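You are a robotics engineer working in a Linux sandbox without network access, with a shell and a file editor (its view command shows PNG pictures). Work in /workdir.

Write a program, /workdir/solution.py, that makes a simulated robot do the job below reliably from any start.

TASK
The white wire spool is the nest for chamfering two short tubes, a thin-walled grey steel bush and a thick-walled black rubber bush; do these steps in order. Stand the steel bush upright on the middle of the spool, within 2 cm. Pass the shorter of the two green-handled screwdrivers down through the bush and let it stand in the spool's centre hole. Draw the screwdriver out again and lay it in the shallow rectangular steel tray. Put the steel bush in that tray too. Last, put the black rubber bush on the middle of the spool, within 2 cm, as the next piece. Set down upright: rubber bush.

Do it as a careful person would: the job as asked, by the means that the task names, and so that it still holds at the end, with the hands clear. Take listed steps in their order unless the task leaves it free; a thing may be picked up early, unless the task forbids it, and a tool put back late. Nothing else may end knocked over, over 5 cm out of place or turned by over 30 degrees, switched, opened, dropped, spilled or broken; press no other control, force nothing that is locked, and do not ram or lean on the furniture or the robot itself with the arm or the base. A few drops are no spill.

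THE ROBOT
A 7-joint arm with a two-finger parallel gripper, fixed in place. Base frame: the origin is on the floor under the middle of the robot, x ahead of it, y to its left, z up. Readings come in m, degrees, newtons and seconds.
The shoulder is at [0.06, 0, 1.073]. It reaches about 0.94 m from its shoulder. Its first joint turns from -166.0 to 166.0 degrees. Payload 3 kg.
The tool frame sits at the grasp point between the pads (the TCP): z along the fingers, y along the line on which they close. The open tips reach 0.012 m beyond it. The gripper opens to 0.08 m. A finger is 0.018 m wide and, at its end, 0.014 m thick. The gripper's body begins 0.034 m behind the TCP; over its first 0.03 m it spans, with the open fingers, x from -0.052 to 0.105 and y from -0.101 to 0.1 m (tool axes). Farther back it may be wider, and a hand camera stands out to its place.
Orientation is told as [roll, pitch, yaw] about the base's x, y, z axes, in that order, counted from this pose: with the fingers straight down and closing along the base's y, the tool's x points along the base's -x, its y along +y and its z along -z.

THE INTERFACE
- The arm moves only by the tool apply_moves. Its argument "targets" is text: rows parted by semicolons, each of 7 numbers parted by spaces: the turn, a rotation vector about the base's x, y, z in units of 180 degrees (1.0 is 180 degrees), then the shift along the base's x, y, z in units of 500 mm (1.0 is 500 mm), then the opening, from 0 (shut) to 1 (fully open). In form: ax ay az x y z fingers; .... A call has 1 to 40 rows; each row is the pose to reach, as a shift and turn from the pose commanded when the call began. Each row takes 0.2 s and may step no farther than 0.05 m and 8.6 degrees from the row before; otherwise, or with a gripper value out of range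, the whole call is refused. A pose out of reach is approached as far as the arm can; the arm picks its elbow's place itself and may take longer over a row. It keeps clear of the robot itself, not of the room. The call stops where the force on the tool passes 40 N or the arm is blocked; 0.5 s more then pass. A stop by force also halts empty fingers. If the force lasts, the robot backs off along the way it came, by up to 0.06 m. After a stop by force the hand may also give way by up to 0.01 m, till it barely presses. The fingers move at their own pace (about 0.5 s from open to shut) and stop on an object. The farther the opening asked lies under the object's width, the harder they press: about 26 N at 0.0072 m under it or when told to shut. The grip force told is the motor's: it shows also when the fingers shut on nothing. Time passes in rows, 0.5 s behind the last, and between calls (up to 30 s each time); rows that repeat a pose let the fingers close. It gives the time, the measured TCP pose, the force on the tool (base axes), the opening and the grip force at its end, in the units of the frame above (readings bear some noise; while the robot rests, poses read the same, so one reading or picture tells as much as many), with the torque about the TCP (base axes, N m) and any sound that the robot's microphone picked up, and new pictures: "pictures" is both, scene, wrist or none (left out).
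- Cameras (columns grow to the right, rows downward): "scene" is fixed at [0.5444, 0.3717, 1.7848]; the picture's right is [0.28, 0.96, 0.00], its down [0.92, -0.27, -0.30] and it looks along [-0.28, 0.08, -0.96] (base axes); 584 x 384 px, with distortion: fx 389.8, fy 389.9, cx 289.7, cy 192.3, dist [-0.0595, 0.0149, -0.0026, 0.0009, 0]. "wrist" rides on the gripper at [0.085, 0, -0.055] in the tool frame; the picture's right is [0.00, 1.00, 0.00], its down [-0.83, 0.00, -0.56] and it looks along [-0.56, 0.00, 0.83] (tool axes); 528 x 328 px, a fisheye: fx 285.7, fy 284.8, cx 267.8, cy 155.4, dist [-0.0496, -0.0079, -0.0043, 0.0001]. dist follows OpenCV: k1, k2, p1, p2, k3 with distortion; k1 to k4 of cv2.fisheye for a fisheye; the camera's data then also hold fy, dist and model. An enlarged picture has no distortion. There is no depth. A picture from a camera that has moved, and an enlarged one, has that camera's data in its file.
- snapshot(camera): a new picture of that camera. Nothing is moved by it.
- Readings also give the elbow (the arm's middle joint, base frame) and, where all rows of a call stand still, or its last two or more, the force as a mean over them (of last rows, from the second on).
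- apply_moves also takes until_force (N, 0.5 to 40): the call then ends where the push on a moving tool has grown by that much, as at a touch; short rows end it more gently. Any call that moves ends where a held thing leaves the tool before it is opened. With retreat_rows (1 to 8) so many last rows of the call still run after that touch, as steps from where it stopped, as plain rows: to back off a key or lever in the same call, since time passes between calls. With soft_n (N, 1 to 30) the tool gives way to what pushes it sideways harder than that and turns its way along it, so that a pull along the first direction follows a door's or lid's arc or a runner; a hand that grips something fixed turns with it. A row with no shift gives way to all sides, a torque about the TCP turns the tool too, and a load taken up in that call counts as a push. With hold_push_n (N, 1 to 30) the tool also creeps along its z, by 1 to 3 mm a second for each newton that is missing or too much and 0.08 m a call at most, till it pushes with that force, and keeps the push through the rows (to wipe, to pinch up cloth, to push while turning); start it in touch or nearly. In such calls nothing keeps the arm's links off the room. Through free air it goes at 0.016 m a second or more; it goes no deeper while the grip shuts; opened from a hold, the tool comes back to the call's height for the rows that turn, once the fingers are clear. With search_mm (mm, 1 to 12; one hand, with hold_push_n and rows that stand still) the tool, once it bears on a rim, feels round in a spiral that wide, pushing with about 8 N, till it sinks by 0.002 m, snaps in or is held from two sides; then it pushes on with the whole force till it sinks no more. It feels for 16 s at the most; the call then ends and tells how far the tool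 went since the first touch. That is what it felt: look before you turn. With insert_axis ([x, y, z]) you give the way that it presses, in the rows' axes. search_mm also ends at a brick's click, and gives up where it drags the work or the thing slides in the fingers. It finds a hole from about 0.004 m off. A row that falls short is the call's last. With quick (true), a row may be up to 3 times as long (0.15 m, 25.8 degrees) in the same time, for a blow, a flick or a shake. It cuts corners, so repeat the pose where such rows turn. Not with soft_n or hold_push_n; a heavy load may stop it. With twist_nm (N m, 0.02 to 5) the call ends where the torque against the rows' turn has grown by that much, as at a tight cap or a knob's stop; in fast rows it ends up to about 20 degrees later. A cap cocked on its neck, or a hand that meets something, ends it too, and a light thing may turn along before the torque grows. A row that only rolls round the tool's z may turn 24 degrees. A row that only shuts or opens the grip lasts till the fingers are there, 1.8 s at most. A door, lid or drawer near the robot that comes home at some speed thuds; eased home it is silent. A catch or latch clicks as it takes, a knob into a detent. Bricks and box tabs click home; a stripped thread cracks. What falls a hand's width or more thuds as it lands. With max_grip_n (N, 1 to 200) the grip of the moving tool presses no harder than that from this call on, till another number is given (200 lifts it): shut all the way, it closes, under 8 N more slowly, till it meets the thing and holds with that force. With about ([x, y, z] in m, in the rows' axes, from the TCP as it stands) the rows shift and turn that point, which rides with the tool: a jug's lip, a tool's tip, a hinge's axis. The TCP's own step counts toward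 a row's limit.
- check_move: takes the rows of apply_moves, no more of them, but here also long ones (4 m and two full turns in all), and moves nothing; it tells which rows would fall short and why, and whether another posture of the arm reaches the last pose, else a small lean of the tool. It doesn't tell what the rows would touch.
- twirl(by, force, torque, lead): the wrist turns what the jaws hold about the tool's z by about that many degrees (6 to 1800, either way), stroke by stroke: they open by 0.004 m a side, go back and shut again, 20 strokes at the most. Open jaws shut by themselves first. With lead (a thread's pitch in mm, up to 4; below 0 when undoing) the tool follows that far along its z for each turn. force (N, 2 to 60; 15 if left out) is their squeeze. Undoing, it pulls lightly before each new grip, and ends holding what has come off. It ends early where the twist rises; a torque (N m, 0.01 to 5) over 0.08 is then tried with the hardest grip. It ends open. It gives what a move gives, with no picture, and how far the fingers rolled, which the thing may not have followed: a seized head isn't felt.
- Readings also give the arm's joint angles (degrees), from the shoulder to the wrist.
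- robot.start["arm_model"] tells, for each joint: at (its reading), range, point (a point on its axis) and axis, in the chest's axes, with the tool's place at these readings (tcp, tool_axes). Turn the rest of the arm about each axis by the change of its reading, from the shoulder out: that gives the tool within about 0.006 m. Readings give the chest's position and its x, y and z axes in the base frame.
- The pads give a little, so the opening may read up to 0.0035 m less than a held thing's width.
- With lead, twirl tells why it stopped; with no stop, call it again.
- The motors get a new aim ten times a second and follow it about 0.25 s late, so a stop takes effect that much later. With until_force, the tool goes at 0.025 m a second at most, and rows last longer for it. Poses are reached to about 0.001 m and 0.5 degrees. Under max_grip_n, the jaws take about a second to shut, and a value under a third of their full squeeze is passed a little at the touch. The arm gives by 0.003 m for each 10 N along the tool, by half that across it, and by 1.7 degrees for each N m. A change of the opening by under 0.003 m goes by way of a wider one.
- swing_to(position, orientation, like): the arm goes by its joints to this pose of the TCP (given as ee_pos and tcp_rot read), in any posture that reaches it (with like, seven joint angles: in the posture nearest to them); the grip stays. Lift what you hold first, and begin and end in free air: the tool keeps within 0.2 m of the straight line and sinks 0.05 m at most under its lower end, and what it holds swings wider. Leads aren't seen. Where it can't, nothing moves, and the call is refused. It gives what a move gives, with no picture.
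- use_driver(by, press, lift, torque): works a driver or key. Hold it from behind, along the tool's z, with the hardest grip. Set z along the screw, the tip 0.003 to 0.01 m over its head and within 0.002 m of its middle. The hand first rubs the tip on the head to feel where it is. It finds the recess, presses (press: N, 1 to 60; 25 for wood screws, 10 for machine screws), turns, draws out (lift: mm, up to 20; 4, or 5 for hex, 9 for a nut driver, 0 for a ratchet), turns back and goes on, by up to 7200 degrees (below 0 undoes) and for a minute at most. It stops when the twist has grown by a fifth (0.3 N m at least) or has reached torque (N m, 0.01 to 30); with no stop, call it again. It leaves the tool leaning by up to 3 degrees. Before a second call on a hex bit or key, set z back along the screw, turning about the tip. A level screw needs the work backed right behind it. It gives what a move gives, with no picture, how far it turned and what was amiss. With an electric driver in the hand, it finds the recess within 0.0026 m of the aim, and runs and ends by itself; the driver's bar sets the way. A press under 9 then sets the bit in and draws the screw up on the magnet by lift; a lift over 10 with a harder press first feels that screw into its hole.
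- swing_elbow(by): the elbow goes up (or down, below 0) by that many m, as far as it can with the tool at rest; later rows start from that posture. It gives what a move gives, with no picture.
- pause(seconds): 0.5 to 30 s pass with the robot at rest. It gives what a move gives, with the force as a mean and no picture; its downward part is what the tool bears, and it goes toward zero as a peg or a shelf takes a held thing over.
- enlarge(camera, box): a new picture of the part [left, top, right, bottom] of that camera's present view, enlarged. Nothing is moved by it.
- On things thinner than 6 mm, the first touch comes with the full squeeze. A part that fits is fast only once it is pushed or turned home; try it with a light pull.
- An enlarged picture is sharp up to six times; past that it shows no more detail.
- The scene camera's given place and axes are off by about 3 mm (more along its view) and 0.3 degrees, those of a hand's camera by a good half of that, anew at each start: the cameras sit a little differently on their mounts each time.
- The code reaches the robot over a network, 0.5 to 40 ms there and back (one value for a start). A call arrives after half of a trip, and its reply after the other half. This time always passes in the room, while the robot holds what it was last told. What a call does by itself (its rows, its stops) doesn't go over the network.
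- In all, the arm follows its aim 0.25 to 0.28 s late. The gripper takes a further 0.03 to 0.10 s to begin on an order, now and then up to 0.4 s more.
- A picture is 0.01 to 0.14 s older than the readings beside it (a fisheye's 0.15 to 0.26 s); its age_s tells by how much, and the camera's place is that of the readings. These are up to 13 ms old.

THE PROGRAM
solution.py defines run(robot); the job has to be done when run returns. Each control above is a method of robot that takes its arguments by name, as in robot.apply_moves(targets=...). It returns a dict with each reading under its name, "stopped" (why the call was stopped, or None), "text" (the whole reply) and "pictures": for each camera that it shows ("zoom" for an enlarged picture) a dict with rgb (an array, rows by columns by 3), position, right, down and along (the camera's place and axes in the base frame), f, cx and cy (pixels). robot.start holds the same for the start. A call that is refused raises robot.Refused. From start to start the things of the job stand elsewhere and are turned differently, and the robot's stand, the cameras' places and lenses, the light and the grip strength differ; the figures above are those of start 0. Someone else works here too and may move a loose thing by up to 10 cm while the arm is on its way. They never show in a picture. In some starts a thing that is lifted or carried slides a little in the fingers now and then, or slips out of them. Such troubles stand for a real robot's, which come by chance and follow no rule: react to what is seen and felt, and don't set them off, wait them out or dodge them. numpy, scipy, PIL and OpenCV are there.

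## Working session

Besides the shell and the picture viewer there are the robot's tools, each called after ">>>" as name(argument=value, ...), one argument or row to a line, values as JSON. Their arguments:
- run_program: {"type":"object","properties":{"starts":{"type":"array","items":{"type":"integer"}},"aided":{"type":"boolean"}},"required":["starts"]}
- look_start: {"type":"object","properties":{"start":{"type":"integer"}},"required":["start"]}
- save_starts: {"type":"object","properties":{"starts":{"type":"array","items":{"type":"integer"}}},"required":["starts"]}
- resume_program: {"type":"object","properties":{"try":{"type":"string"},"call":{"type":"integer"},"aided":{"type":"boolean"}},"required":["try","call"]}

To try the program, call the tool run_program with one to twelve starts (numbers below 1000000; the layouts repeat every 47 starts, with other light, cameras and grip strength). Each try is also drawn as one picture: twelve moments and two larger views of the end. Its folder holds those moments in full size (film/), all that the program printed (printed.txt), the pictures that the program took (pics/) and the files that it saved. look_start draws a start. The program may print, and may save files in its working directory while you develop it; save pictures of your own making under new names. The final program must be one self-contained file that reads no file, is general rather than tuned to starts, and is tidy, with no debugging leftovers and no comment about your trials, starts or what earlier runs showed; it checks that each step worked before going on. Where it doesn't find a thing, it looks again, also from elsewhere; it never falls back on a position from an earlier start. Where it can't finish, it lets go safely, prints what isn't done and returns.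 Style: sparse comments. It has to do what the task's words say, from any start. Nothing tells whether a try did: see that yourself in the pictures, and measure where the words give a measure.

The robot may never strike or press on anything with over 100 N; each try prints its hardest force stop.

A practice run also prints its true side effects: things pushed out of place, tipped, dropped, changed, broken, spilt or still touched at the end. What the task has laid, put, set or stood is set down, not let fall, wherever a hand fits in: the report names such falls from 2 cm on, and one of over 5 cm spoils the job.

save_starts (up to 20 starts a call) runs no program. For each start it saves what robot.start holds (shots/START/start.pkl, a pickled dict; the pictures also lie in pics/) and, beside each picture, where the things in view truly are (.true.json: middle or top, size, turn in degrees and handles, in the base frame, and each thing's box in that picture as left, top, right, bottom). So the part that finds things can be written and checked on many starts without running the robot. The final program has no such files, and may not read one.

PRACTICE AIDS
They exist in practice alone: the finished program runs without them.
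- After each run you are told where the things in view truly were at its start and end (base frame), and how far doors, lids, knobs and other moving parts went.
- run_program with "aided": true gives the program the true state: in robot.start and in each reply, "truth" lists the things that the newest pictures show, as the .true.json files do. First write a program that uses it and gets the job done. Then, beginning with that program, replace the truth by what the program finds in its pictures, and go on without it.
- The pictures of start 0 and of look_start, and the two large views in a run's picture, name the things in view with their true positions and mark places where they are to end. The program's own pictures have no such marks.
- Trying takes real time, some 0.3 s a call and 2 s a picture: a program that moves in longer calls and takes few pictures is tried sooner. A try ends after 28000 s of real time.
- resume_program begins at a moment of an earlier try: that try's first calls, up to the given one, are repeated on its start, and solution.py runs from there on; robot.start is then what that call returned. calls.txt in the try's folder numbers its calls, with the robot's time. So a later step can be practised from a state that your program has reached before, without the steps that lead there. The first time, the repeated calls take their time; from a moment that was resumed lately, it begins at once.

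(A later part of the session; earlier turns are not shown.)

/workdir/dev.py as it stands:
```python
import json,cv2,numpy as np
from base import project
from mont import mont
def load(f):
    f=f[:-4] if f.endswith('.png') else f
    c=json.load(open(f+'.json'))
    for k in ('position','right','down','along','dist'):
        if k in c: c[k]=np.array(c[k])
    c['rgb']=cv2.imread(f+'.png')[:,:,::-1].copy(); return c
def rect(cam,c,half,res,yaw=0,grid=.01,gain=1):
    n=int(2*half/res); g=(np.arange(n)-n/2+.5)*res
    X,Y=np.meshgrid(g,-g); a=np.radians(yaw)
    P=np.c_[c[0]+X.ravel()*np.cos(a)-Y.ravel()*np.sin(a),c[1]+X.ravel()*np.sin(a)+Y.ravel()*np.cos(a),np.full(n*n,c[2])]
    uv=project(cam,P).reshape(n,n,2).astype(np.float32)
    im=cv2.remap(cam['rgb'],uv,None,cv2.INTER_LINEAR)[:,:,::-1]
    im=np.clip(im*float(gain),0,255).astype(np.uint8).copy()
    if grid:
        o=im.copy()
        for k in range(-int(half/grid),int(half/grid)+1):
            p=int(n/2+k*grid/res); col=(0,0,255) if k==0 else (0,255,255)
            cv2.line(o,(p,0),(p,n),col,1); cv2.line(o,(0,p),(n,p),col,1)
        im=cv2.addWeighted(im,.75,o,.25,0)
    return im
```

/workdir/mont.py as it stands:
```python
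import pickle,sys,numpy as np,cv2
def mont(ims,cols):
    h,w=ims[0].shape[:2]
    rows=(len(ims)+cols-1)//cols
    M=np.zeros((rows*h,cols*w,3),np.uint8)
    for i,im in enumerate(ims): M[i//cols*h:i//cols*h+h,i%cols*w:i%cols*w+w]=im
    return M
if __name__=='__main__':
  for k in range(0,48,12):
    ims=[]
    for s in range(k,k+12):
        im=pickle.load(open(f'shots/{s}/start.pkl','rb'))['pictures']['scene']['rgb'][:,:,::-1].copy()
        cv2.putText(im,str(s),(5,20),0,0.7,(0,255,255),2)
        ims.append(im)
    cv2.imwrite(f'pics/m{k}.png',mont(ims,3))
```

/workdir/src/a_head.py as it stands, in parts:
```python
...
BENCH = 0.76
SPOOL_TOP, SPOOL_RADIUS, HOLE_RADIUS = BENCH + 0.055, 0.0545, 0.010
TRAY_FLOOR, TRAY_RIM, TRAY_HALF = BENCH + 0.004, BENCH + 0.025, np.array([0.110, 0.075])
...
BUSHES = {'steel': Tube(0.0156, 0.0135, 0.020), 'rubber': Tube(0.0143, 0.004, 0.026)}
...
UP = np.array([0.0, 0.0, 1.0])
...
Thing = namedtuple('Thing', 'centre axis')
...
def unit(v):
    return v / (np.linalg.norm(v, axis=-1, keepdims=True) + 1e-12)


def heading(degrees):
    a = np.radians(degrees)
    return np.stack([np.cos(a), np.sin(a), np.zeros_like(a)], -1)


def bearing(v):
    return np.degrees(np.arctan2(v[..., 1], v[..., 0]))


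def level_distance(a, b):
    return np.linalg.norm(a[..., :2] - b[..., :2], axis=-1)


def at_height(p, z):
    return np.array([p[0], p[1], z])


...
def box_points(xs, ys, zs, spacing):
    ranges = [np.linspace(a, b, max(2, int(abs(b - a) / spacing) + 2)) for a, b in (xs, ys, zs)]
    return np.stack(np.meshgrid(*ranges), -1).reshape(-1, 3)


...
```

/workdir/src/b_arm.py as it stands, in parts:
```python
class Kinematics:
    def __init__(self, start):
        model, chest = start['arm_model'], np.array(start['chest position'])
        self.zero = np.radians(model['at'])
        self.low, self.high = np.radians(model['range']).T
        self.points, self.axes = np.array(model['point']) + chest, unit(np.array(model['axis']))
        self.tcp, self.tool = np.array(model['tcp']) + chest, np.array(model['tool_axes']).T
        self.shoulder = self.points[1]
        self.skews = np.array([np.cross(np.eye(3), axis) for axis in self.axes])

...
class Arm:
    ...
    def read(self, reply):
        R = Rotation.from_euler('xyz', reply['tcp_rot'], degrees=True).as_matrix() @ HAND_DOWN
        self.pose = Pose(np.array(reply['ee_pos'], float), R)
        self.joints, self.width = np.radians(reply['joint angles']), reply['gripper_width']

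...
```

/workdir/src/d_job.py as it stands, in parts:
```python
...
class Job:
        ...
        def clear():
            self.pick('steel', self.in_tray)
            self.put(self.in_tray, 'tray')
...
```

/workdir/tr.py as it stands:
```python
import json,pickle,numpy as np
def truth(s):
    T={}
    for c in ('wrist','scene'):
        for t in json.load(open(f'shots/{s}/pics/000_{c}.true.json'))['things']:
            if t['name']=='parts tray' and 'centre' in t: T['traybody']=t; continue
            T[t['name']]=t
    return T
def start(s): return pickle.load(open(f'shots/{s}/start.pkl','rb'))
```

View /workdir/pics/a.png

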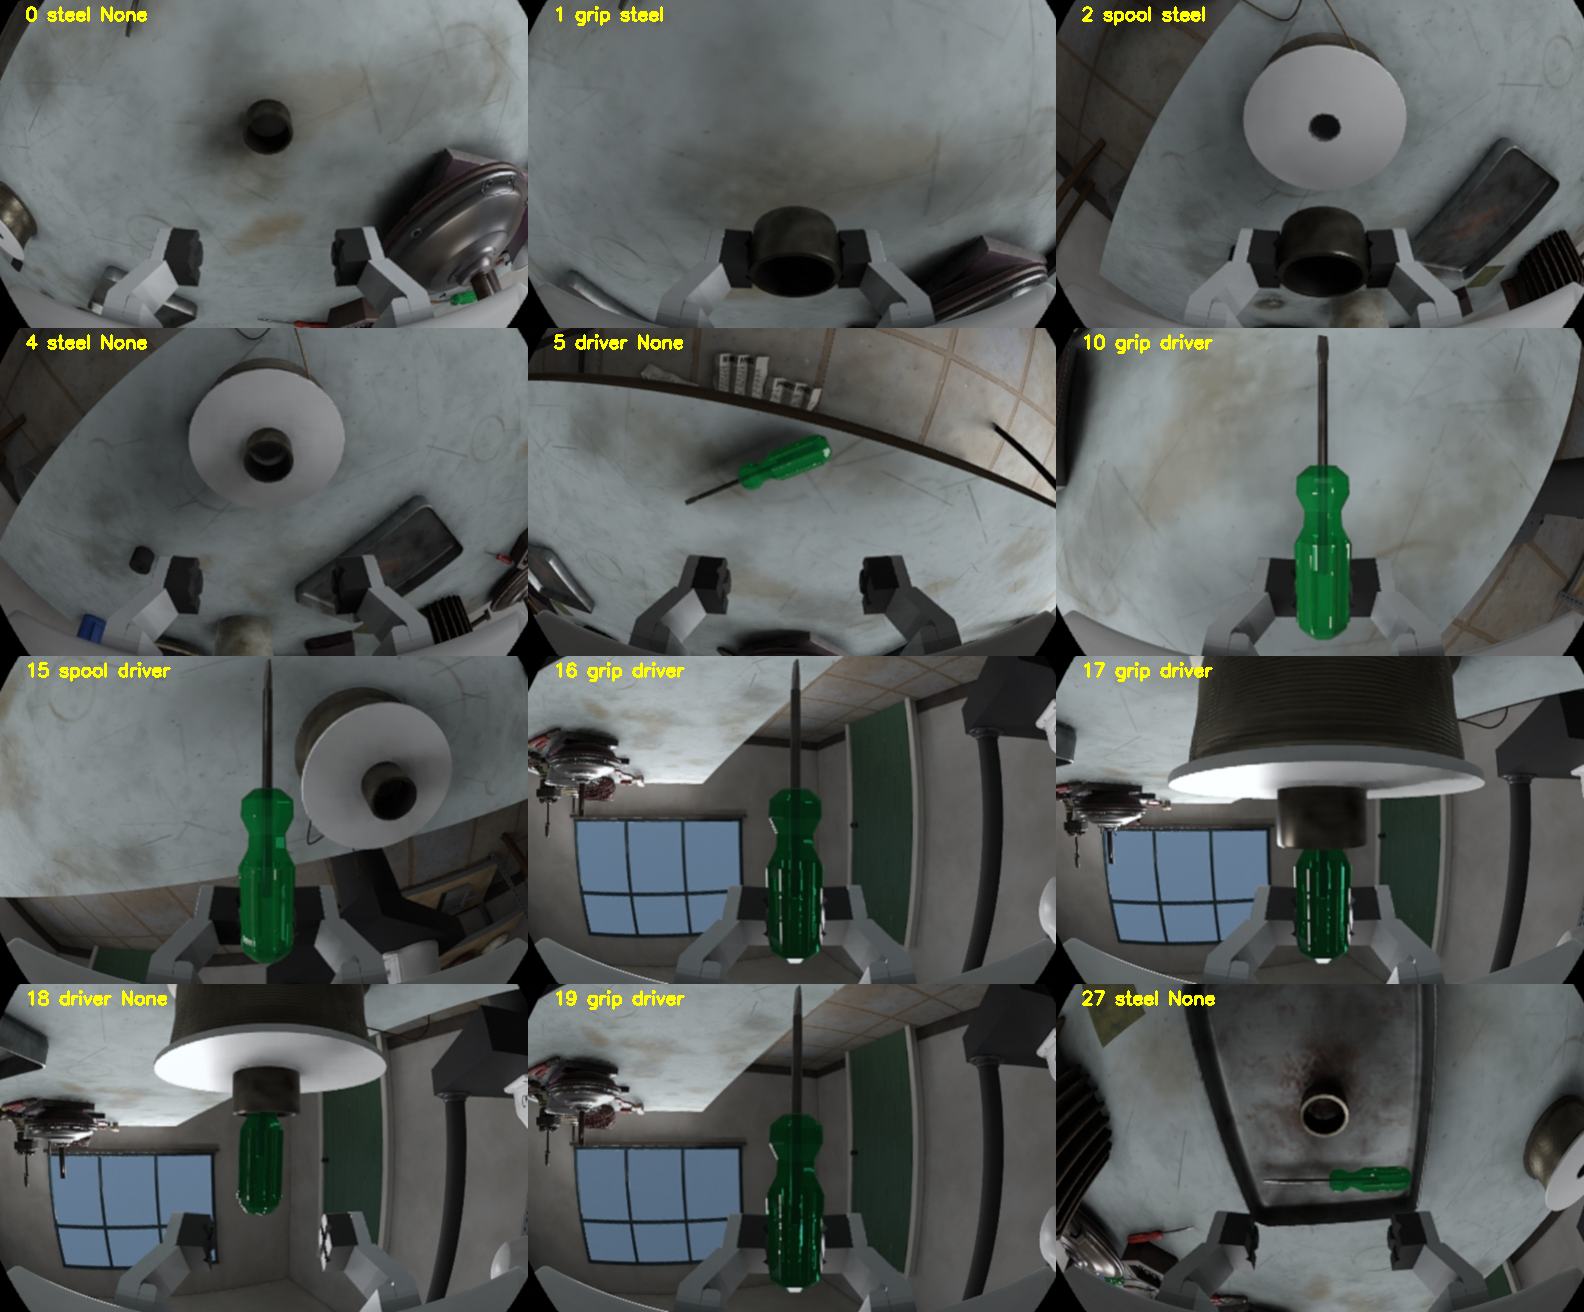

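```bash
cd /workdir/src; cat > c_vision.py <<'E'


def sample(image, uv):
    """Bilinear values of the image at the pixels uv; zero outside it."""
    flat = uv.reshape(-1, 2).astype(np.float32)
    padded = np.pad(flat, ((0, -len(flat) % 1024), (0, 0))).reshape(-1, 1024, 2)
    values = cv2.remap(image, padded, None, cv2.INTER_LINEAR)
    return values.reshape(-1, *image.shape[2:])[:len(flat)].reshape(uv.shape[:-1] + image.shape[2:])


def edge_field(image, sigma):
    """Edge direction as a doubled angle, of length near one on the crest of a clear edge."""
    smooth = cv2.GaussianBlur(image, (0, 0), sigma)
    gx, gy = (cv2.Sobel(smooth, cv2.CV_32F, *order) / 8 for order in ((1, 0), (0, 1)))
    xx, yy, xy = (gx * gx).mean(2), (gy * gy).mean(2), (gx * gy).mean(2)
    size = 2 * int(sigma + 0.8) + 1
    norm = cv2.dilate(xx + yy, np.ones((size, size), np.uint8)) + (0.045 / (sigma + 0.7)) ** 2
    return np.dstack([(xx - yy) / norm, 2 * xy / norm]).astype(np.float32)


class View:
    """One picture, with its camera's model and the part of it that the robot does not cover."""

    def __init__(self, picture):
        self.rgb = picture['rgb'].astype(np.float32)
        self.eye = np.array(picture['position'], float)
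        self.axes = np.column_stack([picture['right'], picture['down'], picture['along']])
        self.focal = np.array([picture['f'], picture.get('fy', picture['f'])])
        self.middle = np.array([picture['cx'], picture['cy']])
        self.dist, self.fisheye = picture.get('dist'), picture.get('model') == 'fisheye'
        self.log = np.log(self.rgb + 12)
        self.shade = cv2.GaussianBlur(self.log.mean(2), (0, 0), 0.7)
        self.clear = np.zeros(self.shade.shape, np.float32)
        self.clear[1:-1, 1:-1] = 1
        if self.fisheye:
            rows, columns = np.indices(self.shade.shape)
            self.clear[np.hypot(columns - self.middle[0], rows - self.middle[1]) > 0.96 * self.focal[0]] = 0
        self.fields = {}

    def bend(self, xy):
        if self.dist is None:
            return xy
        d, r2 = self.dist, np.sum(xy * xy, -1, keepdims=True)
        if self.fisheye:
            angle = np.arctan(np.sqrt(r2))
            a2 = angle * angle
            return xy * angle * (1 + a2 * (d[0] + a2 * (d[1] + a2 * (d[2] + a2 * d[3])))) / np.sqrt(r2 + 1e-18)
        r2 = np.minimum(r2, 2.0)
        skew = np.array([d[3], d[2]])
        return xy * (1 + r2 * (d[0] + r2 * (d[1] + r2 * d[4])) + 2 * (xy @ skew)[..., None]) + r2 * skew

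    def project(self, points):
        local = (points - self.eye) @ self.axes
        return self.bend(local[..., :2] / np.maximum(local[..., 2:], 1e-4)) * self.focal + self.middle

    def rays(self, uv):
        goal = (uv - self.middle) / self.focal
        xy = goal.copy()
        for _ in range(25):
            xy += goal - self.bend(xy)
        return unit(np.concatenate([xy, np.ones_like(xy[..., :1])], -1)) @ self.axes.T

    def on_level(self, uv, z):
        rays = self.rays(uv)
        return self.eye + rays * (z - self.eye[2]) / np.minimum(rays[..., 2:], -1e-3)

    def pixel_size(self, point):
        return np.linalg.norm(point - self.eye) / self.focal[0]

    def sees(self, points):
        return sample(self.clear, self.project(points)) > 0.99

    def cover(self, points):
        """Mark the convex body spanned by the points as blocking the view."""
        ahead = points[(points - self.eye) @ self.axes[:, 2] > 0.01]
        if len(ahead) > 2:
            corners = self.project(ahead).clip(-3000, 3000).round().astype(np.int32)
            cv2.fillConvexPoly(self.clear, cv2.convexHull(corners), 0)

    def cover_spheres(self, centres, radii):
        for centre, radius in zip(centres, radii):
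            self.cover(centre + radius * BALL)

    def edges(self, sigma):
        sigma = max(0.7, round(sigma * 2) / 2)
        if sigma not in self.fields:
            self.fields[sigma] = edge_field(self.log, sigma)
        return self.fields[sigma]

    def fit(self, points, steps, sigma):
        """How well edges run along the short segments (points, steps), and the share of them in view."""
        uv = self.project(points)
        along = (self.project(points + 0.1 * steps) - uv) * 10
        length = np.linalg.norm(along, axis=-1) + 1e-9
        x, y = along[..., 0] / length, along[..., 1] / length
        field, weight = sample(self.edges(sigma), uv), length * sample(self.clear, uv)
        match = field[..., 0] * (y * y - x * x) - field[..., 1] * 2 * x * y
        seen = weight.sum(-1) / length.sum(-1)
        return (match * weight).sum(-1) / length.sum(-1) / np.maximum(seen, 0.6), seen

    def tone(self, points, quantile=0.5):
        """Log brightness at the visible ones of the points."""
        values = sample(self.shade, self.project(points))[self.sees(points)]
        return np.quantile(values, quantile) if len(values) else np.nan


BALL = unit(box_points((-1, 1), (-1, 1), (-1, 1), 0.9))


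class TopView:
    """A square of one level, as a view shows it, resampled on a grid."""

    def __init__(self, view, centre, half, cell):
        ticks = np.arange(-half, half, cell)
        self.cell = cell
        self.points = centre + np.stack([*np.meshgrid(ticks, ticks), np.zeros((len(ticks),) * 2)], -1)
        uv = view.project(self.points)
        coarse = 0.4 * cell / view.pixel_size(centre)
        self.log = sample(cv2.GaussianBlur(view.log, (0, 0), coarse) if coarse > 0.6 else view.log, uv)
        self.clear = ndimage.binary_erosion(sample(view.clear, uv) > 0.99, iterations=2)
        self.field = edge_field(self.log, 1.0) * self.clear[..., None]

    def response(self, offsets, steps):
        """At each cell, how well edges run along an outline that is laid there."""
        cells = np.round(offsets[:, :2] / self.cell).astype(int)
        reach = np.abs(cells).max()
        kernel = np.zeros((2 * reach + 1, 2 * reach + 1, 2), np.float32)
        x, y = unit(steps)[:, :2].T
        np.add.at(kernel, (cells[:, 1] + reach, cells[:, 0] + reach), np.c_[y * y - x * x, -2 * x * y] / len(x))
        return sum(cv2.filter2D(self.field[..., k], -1, kernel[..., k], borderType=cv2.BORDER_CONSTANT) for k in (0, 1))

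    def blur(self, image, size):
        weight = self.clear.astype(np.float32)
        total, share = (cv2.GaussianBlur(a, (0, 0), size / self.cell) for a in (image * weight, weight))
        return total / (share + 1e-3)

    def peaks(self, score, count, apart):
        top = (score == ndimage.maximum_filter(score, int(apart / self.cell) | 1)) & (score > 0)
        rows, columns = np.nonzero(top)
        order = np.argsort(-score[top])[:count]
        return rows[order], columns[order]


def circle(radius, count=48):
    """Points on a level circle about the origin, and the steps between them."""
    angles = np.arange(count) * 360 / count
    return radius * heading(angles), radius * 2 * np.pi / count * heading(angles + 90)


def climb(score, start, steps, rounds):
    """Pattern search: `score` rates a batch of parameter rows."""
    moves = np.stack(np.meshgrid(*[[0, -1, 1]] * len(start)), -1).reshape(-1, len(start)) * np.array(steps)
    best = np.array(start, float)
    for k in range(rounds):
        for _ in range(6):
            i = np.argmax(score(best + moves / 2 ** k))
            best += moves[i] / 2 ** k
            if i == 0:
                break
    return best


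def spool_fit(view, centres, sigma):
    (rim, rim_steps), (hole, hole_steps) = circle(SPOOL_RADIUS, 64), circle(HOLE_RADIUS, 16)
    outer, seen = view.fit(centres[:, None] + rim, rim_steps, sigma)
    return outer + 0.15 * view.fit(centres[:, None] + hole, hole_steps, sigma)[0], seen


def spool_score(view, centre):
    """Edges at the rim, an even bright face, and something dark at its middle."""
    edges, seen = spool_fit(view, centre[None], 1.0)
    face = centre + np.vstack([circle(radius)[0] for radius in (0.04, 0.047)])
    middle = centre + np.vstack([circle(radius, 16)[0] for radius in (0.003, 0.007, 0.012)])
    uneven = view.tone(face, 0.8) - view.tone(face, 0.3)
    dark = np.nan_to_num(view.tone(face) - view.tone(middle, 0.15), nan=0.4)
    return np.nan_to_num(edges[0] + min(dark, 0.6) - 0.6 - max(0, uneven - 0.25)) if seen[0] > 0.4 else 0.0


def find_spool(view, centre, half):
    top = TopView(view, at_height(centre, SPOOL_TOP), half, 0.003)
    found = []
    for point in top.points[top.peaks(top.response(*circle(SPOOL_RADIUS, 120)), 6, 0.03)]:
        for step, rounds in ((0.002, 2), (0.0007, 3)):
            sigma = step / view.pixel_size(point)
            xy = climb(lambda x: spool_fit(view, np.c_[x, [SPOOL_TOP] * len(x)], sigma)[0], point[:2], [step] * 2, rounds)
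            point = at_height(xy, SPOOL_TOP)
        found.append((spool_score(view, point), Thing(point, UP)))
    return sorted(found, key=lambda item: -item[0])


def tray_outline(angles):
    long, short = TRAY_HALF - 0.001
    along, across = np.linspace(0.015 - long, long - 0.015, 40), np.linspace(0.015 - short, short - 0.015, 26)
    points = np.vstack([np.c_[along, np.full(40, side * short)] for side in (1, -1)]
                       + [np.c_[np.full(26, side * long), across] for side in (1, -1)])
    steps = np.repeat([[0.005, 0], [0, 0.005]], [80, 52], 0)
    frame = np.stack([heading(angles), heading(angles + 90)], -2)
    return points @ frame, steps @ frame


def find_tray(view, centre, half):
    def fit(x, sigma):
        points, steps = tray_outline(x[:, 2])
        return view.fit(points + np.c_[x[:, :2], [TRAY_RIM] * len(x)][:, None], steps, sigma)[0]

    top = TopView(view, at_height(centre, TRAY_RIM), half, 0.005)
    angles = np.arange(0.0, 180, 4)
    responses = np.array([top.response(*outline) for outline in zip(*tray_outline(angles))])
    rows, columns = top.peaks(responses.max(0), 5, 0.02)
    found = []
    for point, angle in zip(top.points[rows, columns], angles[responses.argmax(0)[rows, columns]]):
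        x = [*point[:2], angle]
        for step in (0.004, 0.002):
            sigma = step / view.pixel_size(point)
            x = climb(lambda batch: fit(batch, sigma), x, [step, step, 500 * step], 2)
        found.append((fit(x[None], sigma)[0], Thing(at_height(x, TRAY_RIM), heading(x[2]))))
    return sorted(found, key=lambda item: -item[0])


def bush_outline(tube, centres, axes, eye):
    """Segments of the silhouette, of the near face's bore, and of its rim, for a batch of poses."""
    sight = eye - centres
    axes = axes * np.where(np.sum(sight * axes, -1, keepdims=True) < 0, -1, 1)
    radial = sight - np.sum(sight * axes, -1, keepdims=True) * axes
    limb = np.arccos(np.minimum(1, tube.outer / (np.linalg.norm(radial, axis=-1, keepdims=True) + 1e-9)))
    a, u = axes[:, None], unit(radial)[:, None]
    w = np.cross(a, u)
    face = centres[:, None] + a * tube.height / 2

    def arc(centre, radius, start, end, count):
        span = (end - start) / count + 0 * limb
        angle = (start + span * (np.arange(count) + 0.5))[..., None]
        return (centre + radius * (np.cos(angle) * u + np.sin(angle) * w),
                radius * span[..., None] * (np.cos(angle) * w - np.sin(angle) * u))

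    parts = [arc(face, tube.outer, limb, 2 * np.pi - limb, 18), arc(face - a * tube.height, tube.outer, -limb, limb, 14)]
    drop = a * tube.height * ((np.arange(5) + 0.5) / 5)[:, None]
    for angle in (limb[..., None], -limb[..., None]):
        side = face + tube.outer * (np.cos(angle) * u + np.sin(angle) * w) - drop
        parts.append((side, np.broadcast_to(a * tube.height / 5, side.shape)))
    silhouette = [np.concatenate(part, 1) for part in zip(*parts)]
    return silhouette, arc(face, tube.inner, 0, 2 * np.pi, 24), arc(face, tube.outer, -limb, limb, 12)


def bush_fit(view, name, centres, axes, sigma):
    silhouette, bore, rim = bush_outline(BUSHES[name], centres, axes, view.eye)
    outer, seen = view.fit(*silhouette, sigma)
    share = 0.35 if name == 'steel' else 0.08
    inner = 0.75 * view.fit(*bore, sigma)[0] + 0.25 * view.fit(*rim, sigma)[0]
    return (1 - share) * outer + share * inner, seen


def resting_bush(name, x, floor):
    """Centres and axes for rows of (x, y) standing, or of (x, y, bearing) lying."""
    tube = BUSHES[name]
    if x.shape[1] == 2:
        return np.c_[x, [floor + tube.height / 2] * len(x)], np.tile(UP, (len(x), 1))
    return np.c_[x[:, :2], [floor + tube.outer] * len(x)], heading(x[:, 2])


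def fit_bush(view, name, point, floor, lying):
    size = view.pixel_size(point)
    ticks = np.linspace(-0.009, 0.009, 7)
    grid = np.meshgrid(point[0] + ticks, point[1] + ticks, *[np.arange(0, 180, 20.0)] * lying)
    x = np.stack(grid, -1).reshape(-1, 2 + lying)
    x = x[np.argmax(bush_fit(view, name, *resting_bush(name, x, floor), 0.0018 / size)[0])]
    for step, rounds in ((0.0015, 2), (0.0005, 2)):
        x = climb(lambda batch: bush_fit(view, name, *resting_bush(name, batch, floor), step / size)[0],
                  x, [step, step, 5000 * step][:len(x)], rounds)
    centres, axes = resting_bush(name, x[None], floor)
    return Thing(centres[0], axes[0])


def bush_features(view, name, thing):
    tube = BUSHES[name]
    sigma = 0.0006 / view.pixel_size(thing.centre)
    silhouette, bore, rim = bush_outline(tube, thing.centre[None], thing.axis[None], view.eye)
    outline = silhouette[0][0] - thing.centre
    around = view.tone(thing.centre + np.vstack([1.5 * outline, 1.9 * outline]), 0.6)
    inside = thing.centre + np.vstack([k * outline for k in (0.2, 0.45, 0.65, 0.85)])
    busy = np.linalg.norm(sample(view.edges(2 * sigma), view.project(thing.centre + np.vstack([1.6 * outline, 2.1 * outline]))), axis=-1)
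    return [view.fit(*silhouette, sigma)[0][0], view.fit(*bore, sigma)[0][0], view.fit(*rim, sigma)[0][0],
            view.tone(inside, 0.1) - around, view.tone(inside, 0.5) - around, view.tone(inside, 0.9) - around, busy.mean()]


def bush_spots(view, centre, half, floor, count, allowed):
    """Places on one level where something small stands out."""
    top = TopView(view, at_height(centre, floor + 0.017), half, 0.002)
    shade = top.log.mean(2)
    dark = np.clip(top.blur(shade, 0.025) - top.blur(shade, 0.007), -0.2, 0.4)
    strength = np.linalg.norm(top.field, axis=2)
    alone = top.blur(strength, 0.012) - top.blur(strength, 0.035)
    score = (top.response(*circle(0.015)) + dark + 1.5 * alone) * top.clear * allowed(top.points)
    return top.points[top.peaks(score, count, 0.025)]
E
cd ..; cat > lib.py <<'E'
import glob,pickle,json,time,sys
from tr import *
from mont import mont
exec(''.join(open(f'/workdir/src/{f}.py').read() for f in ('a_head','b_arm','c_vision')))
np.set_printoptions(precision=3,suppress=True,linewidth=200)
def tc(T,n):
    t=T[{'spool':'winding wire spool','tray':'parts tray','steel':'steel bush','rubber':'hard rubber bush','driver':'short screwdriver'}[n]]
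    return np.array(t.get('centre',t.get('top')))
E
python3 - <<'E'
from lib import *
t0=time.time(); rows=[]
C=np.array([.45,.4,0])
for s in range(60):
    d=start(s); T=truth(s); v=View(d['pictures']['scene'])
    sp=find_spool(v,C,.75); tr=find_tray(v,C,.75)
    spots=bush_spots(v,C,.75,BENCH,30,lambda p:(level_distance(p,np.array([.06,0,0]))<1.0)&(level_distance(p,np.array([.06,0,0]))>.28))
    rk=[np.argmin(level_distance(spots,tc(T,n))) if level_distance(spots,tc(T,n)).min()<.015 else 99 for n in ('steel','rubber')]
    rows.append([s,sp[0][0],sp[1][0],level_distance(sp[0][1].centre,tc(T,'spool'))*1000,tr[0][0],max([a for a,b in tr if level_distance(b.centre,tr[0][1].centre)>.03]+[0]),level_distance(tr[0][1].centre,tc(T,'tray'))*1000,(bearing(tr[0][1].axis)-T['parts tray']['yaw']+90)%180-90,*rk])
rows=np.array(rows); print(time.time()-t0); print('s, spool best,2nd,err, tray best,2nd,err,ang, rank steel,rubber'); print(np.quantile(rows,[0,.1,.5,.9,1],axis=0))
print(rows[(rows[:,3]>12)|(rows[:,6]>12)|(rows[:,8:].max(1)>3)])
E
```

```text
73.50834560394287
s, spool best,2nd,err, tray best,2nd,err,ang, rank steel,rubber
[[  0.      0.616  -0.377   0.843   0.505   0.344   0.     -0.5     0.      0.   ]
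 [  5.9     0.669  -0.065   1.678   0.576   0.391   3.146  -0.5     0.9     0.   ]
 [ 29.5     0.774   0.149   4.577   0.689   0.44    8.573   0.      1.      0.   ]
 [ 53.1     0.848   0.417   8.669   0.766   0.494  17.073   0.5     2.      1.   ]
 [ 59.      0.914   0.54   10.604   0.815   0.652 742.001  81.     99.     99.   ]]
[[  4.      0.761   0.322   9.4     0.766   0.464  14.036   0.      1.      0.   ]
 [  6.      0.792   0.087   4.934   0.695   0.46    5.099  -0.5     4.      0.   ]
 [ 11.      0.638   0.041   7.919   0.635   0.375  19.209   0.5     1.      0.   ]
 [ 13.      0.669   0.023   4.084   0.648   0.53   13.342   0.5     1.      0.   ]
 [ 16.      0.761   0.42    3.36    0.594   0.406  16.763   0.5     1.      0.   ]
 [ 18.      0.703   0.361   4.314   0.654   0.412  15.133  -0.5     1.      0.   ]
 [ 29.      0.901   0.268  10.604   0.662   0.434  18.868   0.5     2.      0.   ]
 [ 31.      0.858   0.282   4.397   0.686   0.411  17.889   0.5    99.      0.   ]
 [ 32.      0.79    0.114   6.419   0.577   0.448  22.361   0.      1.      0.   ]
 [ 33.      0.84    0.115   7.611   0.75    0.454  16.643   0.5     1.      0.   ]
 [ 34.      0.763   0.044   3.752   0.617   0.388  17.      0.5     1.      0.   ]
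 [ 36.      0.822   0.292   9.77    0.708   0.431  12.207  -0.5     1.      0.   ]
 [ 37.      0.684   0.134   8.217   0.653   0.46   17.029   0.      1.      0.   ]
 [ 38.      0.747  -0.082   3.29    0.718   0.532  14.036   0.5     1.      0.   ]
 [ 44.      0.77    0.296   8.553   0.673   0.652 742.001  81.      0.      1.   ]
 [ 45.      0.914   0.32    7.323   0.723   0.406  12.369   0.5     1.     99.   ]
 [ 49.      0.718   0.516   2.039   0.57    0.344  15.033  -0.5     1.      0.   ]
 [ 50.      0.667   0.336   5.394   0.539   0.393  17.464   0.5     1.      0.   ]
 [ 52.      0.778  -0.377   1.662   0.72    0.501  12.042   0.5     1.      0.   ]]
```

```bash
cd /workdir; python3 - <<'E'
from lib import *
from dev import rect
ims=[]
L=pickle.load(open('runs/008_start0/log.pkl','rb'))
for i in (20,25): ims.append(rect(L[i]['cam'],[.502,.639,.785],.13,.00065,156,gain=1.6))
for s in (32,11): 
    T=truth(s); ims.append(rect(start(s)['pictures']['scene'],at_height(tc(T,'tray'),.785),.13,.00065,T['parts tray']['yaw']))
for s,n in ((31,'steel'),(45,'rubber'),(6,'steel'),(20,'steel')):
    T=truth(s); ims.append(rect(start(s)['pictures']['scene'],at_height(tc(T,n),.777),.13,.00065,0,grid=.1))
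cv2.imwrite('pics/a.png',mont([cv2.resize(i,(400,400)) for i in ims],4))
E
```

```text
(no output)
```

View /workdir/pics/a.png

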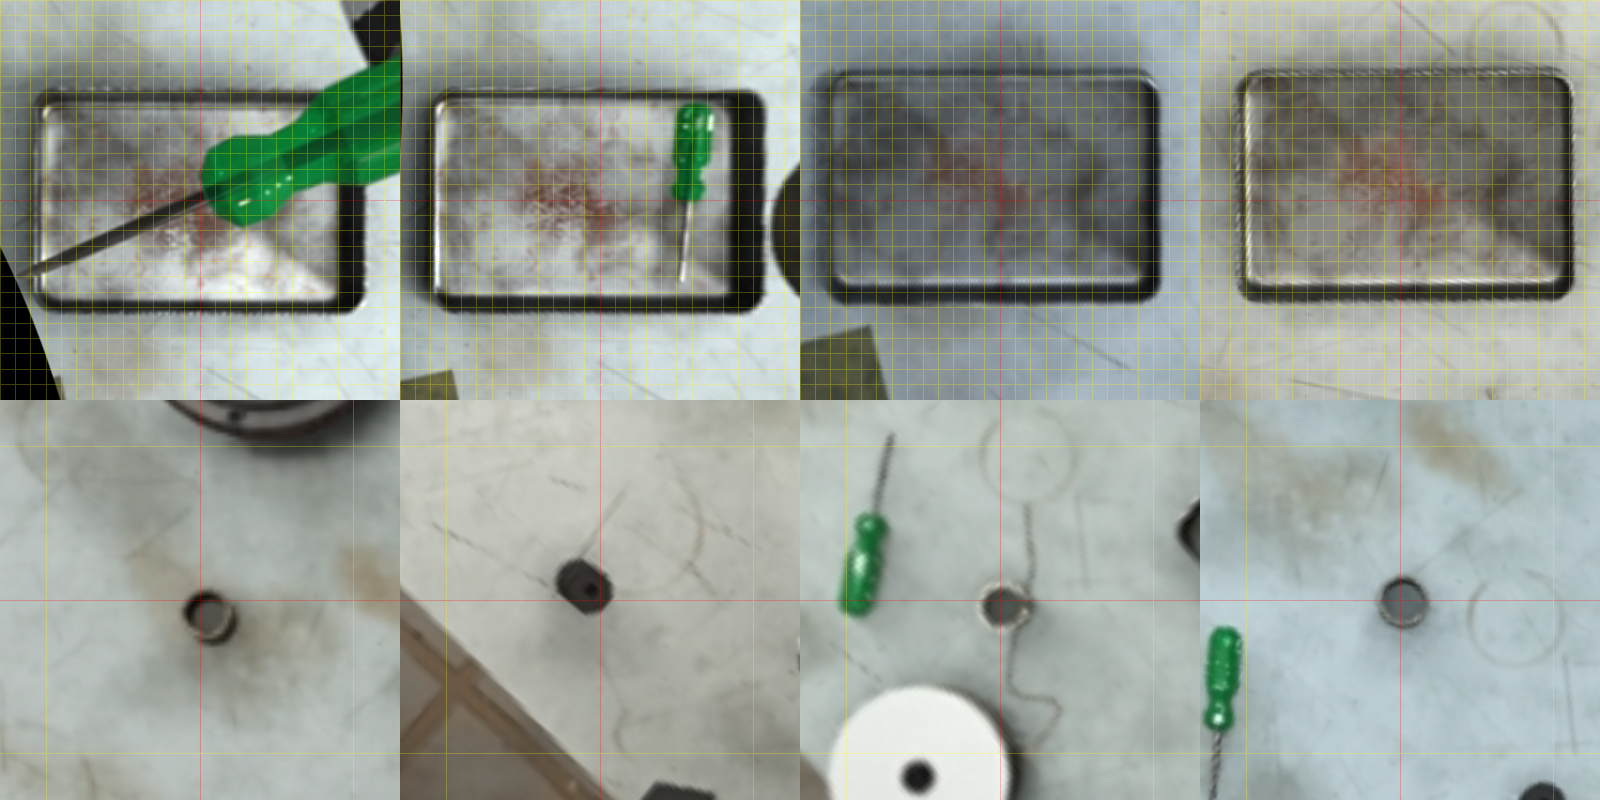

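```bash
cd /workdir && ls && wc -l src/*.py && cat src/a_head.py src/b_arm.py
```

```text
base.py
dev.py
hv.py
kin.py
lib.py
logv.py
mont.py
pics
runs
shots
solution.py
src
start0
summ.py
summ.txt
tr.py
  116 src/a_head.py
  156 src/b_arm.py
  294 src/c_vision.py
  336 src/d_job.py
   59 src/t_truth.py
  961 total
"""Nest a steel bush on the spool, pass a screwdriver through it, clear both into the tray, nest the rubber bush."""
from collections import namedtuple

import cv2
import numpy as np
from scipy import ndimage
from scipy.spatial.transform import Rotation

BENCH = 0.76
SPOOL_TOP, SPOOL_RADIUS, HOLE_RADIUS = BENCH + 0.055, 0.0545, 0.010
TRAY_FLOOR, TRAY_RIM, TRAY_HALF = BENCH + 0.004, BENCH + 0.025, np.array([0.110, 0.075])

Tube = namedtuple('Tube', 'outer inner height')
BUSHES = {'steel': Tube(0.0156, 0.0135, 0.020), 'rubber': Tube(0.0143, 0.004, 0.026)}

# Along the screwdriver, from the middle of its grip toward its tip.
BUTT, COLLAR, TIP, GRIP_RADIUS = -0.023, 0.045, 0.100, 0.010

NAMES = {'spool': 'spool', 'tray': 'tray', 'steel': 'steel bush', 'rubber': 'rubber bush', 'driver': 'short screwdriver'}
HELD_WIDTH = {'steel': (0.026, 0.035), 'rubber': (0.021, 0.032), 'driver': (0.014, 0.024)}
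OPEN_WIDTH = {'steel': 0.052, 'rubber': 0.050, 'driver': 0.042}
FULL_WIDTH = 0.08

UP = np.array([0.0, 0.0, 1.0])
HAND_DOWN = np.diag([-1.0, 1.0, -1.0])

Thing = namedtuple('Thing', 'centre axis')
Pose = namedtuple('Pose', 'p R')


class Setback(Exception):
    """A step did not go as planned; the job looks again and goes on from what it sees."""


def unit(v):
    return v / (np.linalg.norm(v, axis=-1, keepdims=True) + 1e-12)


def heading(degrees):
    a = np.radians(degrees)
    return np.stack([np.cos(a), np.sin(a), np.zeros_like(a)], -1)


def bearing(v):
    return np.degrees(np.arctan2(v[..., 1], v[..., 0]))


def level_distance(a, b):
    return np.linalg.norm(a[..., :2] - b[..., :2], axis=-1)


def at_height(p, z):
    return np.array([p[0], p[1], z])


def upright(thing):
    return abs(thing.axis[2]) > 0.8


def hand_axes(azimuth, tilt, roll=0.0):
    """Tool axes with the camera toward `azimuth`, and the fingers leaning that way by `tilt`."""
    ahead, t = heading(azimuth), np.radians(tilt)
    x, z = ahead * np.cos(t) + UP * np.sin(t), ahead * np.sin(t) - UP * np.cos(t)
    R = np.column_stack([x, np.cross(z, x), z])
    return Rotation.from_rotvec(ahead * np.radians(roll)).as_matrix() @ R if roll else R


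def to_tool(pose, thing):
    return Thing(pose.R.T @ (thing.centre - pose.p), pose.R.T @ thing.axis)


def to_room(pose, thing):
    return Thing(pose.p + pose.R @ thing.centre, pose.R @ thing.axis)


def raised(pose, by):
    return Pose(pose.p + by * UP, pose.R)


def tray_distance(tray, points):
    """Signed level distance from the tray's rim, below zero inside."""
    offset = points - tray.centre
    q = np.abs(np.stack([offset @ tray.axis, offset @ np.cross(UP, tray.axis)], -1)) - TRAY_HALF
    return np.linalg.norm(np.maximum(q, 0), axis=-1) + np.minimum(q.max(-1), 0)


def box_points(xs, ys, zs, spacing):
    ranges = [np.linspace(a, b, max(2, int(abs(b - a) / spacing) + 2)) for a, b in (xs, ys, zs)]
    return np.stack(np.meshgrid(*ranges), -1).reshape(-1, 3)


def finger_points(width):
    parts = []
    for side in (1, -1):
        y = side * (width / 2 + np.array([0, 0.014, 0.027]))
        parts += [box_points((-0.009, 0.009), y[:2], (-0.012, 0.012), 0.01),
                  box_points((-0.011, 0.011), y[1:], (-0.034, -0.022), 0.012)]
    return np.vstack(parts)


HAND_POINTS = np.vstack([
    box_points((-0.019, 0.019), (-0.103, 0.103), (-0.034, -0.036), 0.02),
    box_points((-0.031, 0.031), (-0.103, 0.103), (-0.08, -0.12), 0.04),
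    box_points((-0.054, -0.03), (-0.017, 0.017), (-0.047, -0.088), 0.025),
    box_points((0.074, 0.098), (-0.014, 0.014), (-0.051, -0.088), 0.025),
    box_points((0.104, 0.109), (-0.014, 0.014), (-0.065, -0.08), 0.03),
    box_points((-0.045, 0.045), (-0.09, 0.06), (-0.125, -0.17), 0.05)])


def body_spheres(name, thing):
    """Centres and radii of spheres that together stand for a bush or the screwdriver."""
    if name == 'driver':
        along = np.linspace(BUTT + 0.006, TIP - 0.003, 15)
        return thing.centre + along[:, None] * thing.axis, np.where(along < COLLAR - 0.004, GRIP_RADIUS, 0.003)
    tube = BUSHES[name]
    return thing.centre[None], np.array([np.hypot(tube.outer, tube.height / 2)])


class Kinematics:
    def __init__(self, start):
        model, chest = start['arm_model'], np.array(start['chest position'])
        self.zero = np.radians(model['at'])
        self.low, self.high = np.radians(model['range']).T
        self.points, self.axes = np.array(model['point']) + chest, unit(np.array(model['axis']))
        self.tcp, self.tool = np.array(model['tcp']) + chest, np.array(model['tool_axes']).T
        self.shoulder = self.points[1]
        self.skews = np.array([np.cross(np.eye(3), axis) for axis in self.axes])

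    def forward(self, q):
        """Tool places, tool axes, joint points and joint axes for a batch of postures."""
        n = len(q)
        R, shift = np.tile(np.eye(3), (n, 1, 1)), np.zeros((n, 3))
        points, axes = np.empty((n, 7, 3)), np.empty((n, 7, 3))
        for j, skew in enumerate(self.skews):
            points[:, j], axes[:, j] = R @ self.points[j] + shift, R @ self.axes[j]
            angle = (q[:, j] - self.zero[j])[:, None, None]
            R = R @ (np.eye(3) + np.sin(angle) * skew + (1 - np.cos(angle)) * (skew @ skew))
            shift = points[:, j] - R @ self.points[j]
        return R @ self.tcp + shift, R @ self.tool, points, axes

    def solve(self, poses, steps=50):
        """Elbow-up postures for the poses, and how awkward each is (infinite when out of reach)."""
        p, R = np.array([pose.p for pose in poses]), np.array([pose.R for pose in poses])
        middle, half = (self.high + self.low) / 2, (self.high - self.low) / 2
        q = np.tile(np.radians([0.0, 20, 0, 110, 0, 50, 0]), (len(p), 1))
        q[:, 0] = np.radians(bearing(p - 0.2 * R[:, :, 2] - self.shoulder))
        roll = q[:, 0] + np.radians(90 - bearing(R[:, :, 1]))
        q[:, 6] = (roll - middle[6] + np.pi) % (2 * np.pi) - np.pi + middle[6]
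        for step in range(steps):
            at, turn, points, axes = self.forward(q)
            error = np.c_[p - at, 0.3 * Rotation.from_matrix(R @ turn.transpose(0, 2, 1)).as_rotvec()]
            miss = np.linalg.norm(error, axis=1)
            error *= np.minimum(1, 0.1 / (miss + 1e-9))[:, None]
            Jt = np.concatenate([np.cross(axes, at[:, None] - points), 0.3 * axes], 2)
            J = Jt.transpose(0, 2, 1)
            inward = -0.15 * ((q - middle) / half) ** 5 * (step < steps - 10)
            rest = np.linalg.solve(J @ Jt + 6e-4 * np.eye(6), error[..., None] - J @ inward[..., None])
            q = np.clip(q + inward + (Jt @ rest)[..., 0], self.low, self.high)
        room = np.degrees(np.minimum(q - self.low, self.high - q))
        room[:, 3] = np.minimum(room[:, 3], np.degrees(q[:, 3]) - 26)
        cost = np.sum(np.maximum(0, 1 - room / 30) ** 2, 1) * 3 + 0.3 * np.abs(q[:, 2]) + 0.2 * np.abs(q[:, 4])
        return q, np.where((miss < 0.001) & (room.min(1) > 2), cost, np.inf)


def between(a, b, step=0.04, turn=7.0):
    """Evenly spaced poses on the straight way from a to b, without a."""
    spin = Rotation.from_matrix(b.R @ a.R.T).as_rotvec()
    n = int(max(np.linalg.norm(b.p - a.p) / step, np.degrees(np.linalg.norm(spin)) / turn)) + 1
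    return [Pose(a.p + (b.p - a.p) * k / n, Rotation.from_rotvec(spin * k / n).as_matrix() @ a.R)
            for k in range(1, n + 1)]


class Arm:
    def __init__(self, robot):
        self.robot, self.kinematics = robot, Kinematics(robot.start)
        self.held, self.in_hand = None, None
        self.opening = FULL_WIDTH
        self.read(robot.start)
        self.aim = self.pose

    def read(self, reply):
        R = Rotation.from_euler('xyz', reply['tcp_rot'], degrees=True).as_matrix() @ HAND_DOWN
        self.pose = Pose(np.array(reply['ee_pos'], float), R)
        self.joints, self.width = np.radians(reply['joint angles']), reply['gripper_width']

    def rows(self, poses):
        rows = [[*Rotation.from_matrix(R @ self.aim.R.T).as_rotvec() / np.pi, *(p - self.aim.p) / 0.5,
                 self.opening / FULL_WIDTH] for p, R in poses]
        return ';'.join(' '.join(f'{value:.5f}' for value in row) for row in rows)

    def can_follow(self, poses):
        stride = len(poses) // 36 + 1
        try:
            reply = self.robot.check_move(targets=self.rows(poses[:-1:stride] + poses[-1:]))
        except self.robot.Refused:
            return False
        return 'fall short' not in reply['text']

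    def follow(self, poses, **options):
        """Go through the poses; False where something stopped the arm."""
        for first in range(0, len(poses), 24):
            part = poses[first:first + 24]
            reply = self.robot.apply_moves(targets=self.rows(part), **options)
            self.read(reply)
            self.aim = self.pose if reply['stopped'] else part[-1]
            self.check_hold()
            if reply['stopped']:
                return False
        return True

    def check_hold(self):
        if self.held and self.width < HELD_WIDTH[self.held][0] - 0.006:
            name, self.held = self.held, None
            raise Setback(f'the {NAMES[name]} slipped out of the fingers')

    def go(self, poses):
        if not self.follow(poses + poses[-1:]):
            raise Setback('the arm was stopped on its way')

    def move(self, pose, step=0.03):
        self.go(between(self.aim, pose, step))

    def settle(self, pose):
        """Move to the pose and take out what the arm falls short of it."""
        self.move(pose, 0.015)
        for _ in range(3):
            if np.linalg.norm(self.pose.p - pose.p) < 0.0008:
                break
            self.aim = Pose(self.pose.p, self.aim.R)
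            self.move(pose, 0.002)

    def lower(self, z, step, force=3.0):
        """Go straight down to the height z; True where a touch ended it."""
        return not self.follow(between(self.aim, Pose(at_height(self.aim.p, z), self.aim.R), step), until_force=force)

    def swing(self, pose, joints):
        angles = Rotation.from_matrix(pose.R @ HAND_DOWN).as_euler('xyz', degrees=True)
        try:
            reply = self.robot.swing_to(position=pose.p.tolist(), orientation=angles.tolist(),
                                        like=np.degrees(joints).tolist())
        except self.robot.Refused:
            return False
        self.read(reply)
        self.aim = self.pose
        self.check_hold()
        return not reply['stopped']

    def set_opening(self, width, rows=1):
        start, self.held = self.width, None
        for self.opening in np.linspace(start, width, rows + 1)[1:].clip(0, FULL_WIDTH):
            self.follow([self.aim] * 2)

    def grip(self, name, thing):
        self.opening = 0.0
        self.follow([self.aim] * 4)
        low, high = HELD_WIDTH[name]
        if not low < self.width < high:
            self.set_opening(OPEN_WIDTH[name])
            raise Setback(f'the fingers did not get the {NAMES[name]}')
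        centre, axis = to_tool(self.pose, thing)
        self.held, self.in_hand = name, Thing(centre * [1, 0, 1], unit(axis * [1, 0, 1]))

    def wait(self, seconds):
        self.read(self.robot.pause(seconds=seconds))
        self.check_hold()

    def spheres(self, joints=None):
        """Centres and radii of spheres that cover the arm's links."""
        _, _, points, axes = self.kinematics.forward((self.joints if joints is None else joints)[None])
        chain = [self.kinematics.shoulder - 0.3 * UP, *points[0, [1, 3, 5, 6]], points[0, 6] + 0.05 * axes[0, 6]]
        centres = np.vstack([np.linspace(a, b, 8) for a, b in zip(chain, chain[1:])])
        return centres, np.repeat([0.11, 0.11, 0.10, 0.075, 0.06], 8)
```

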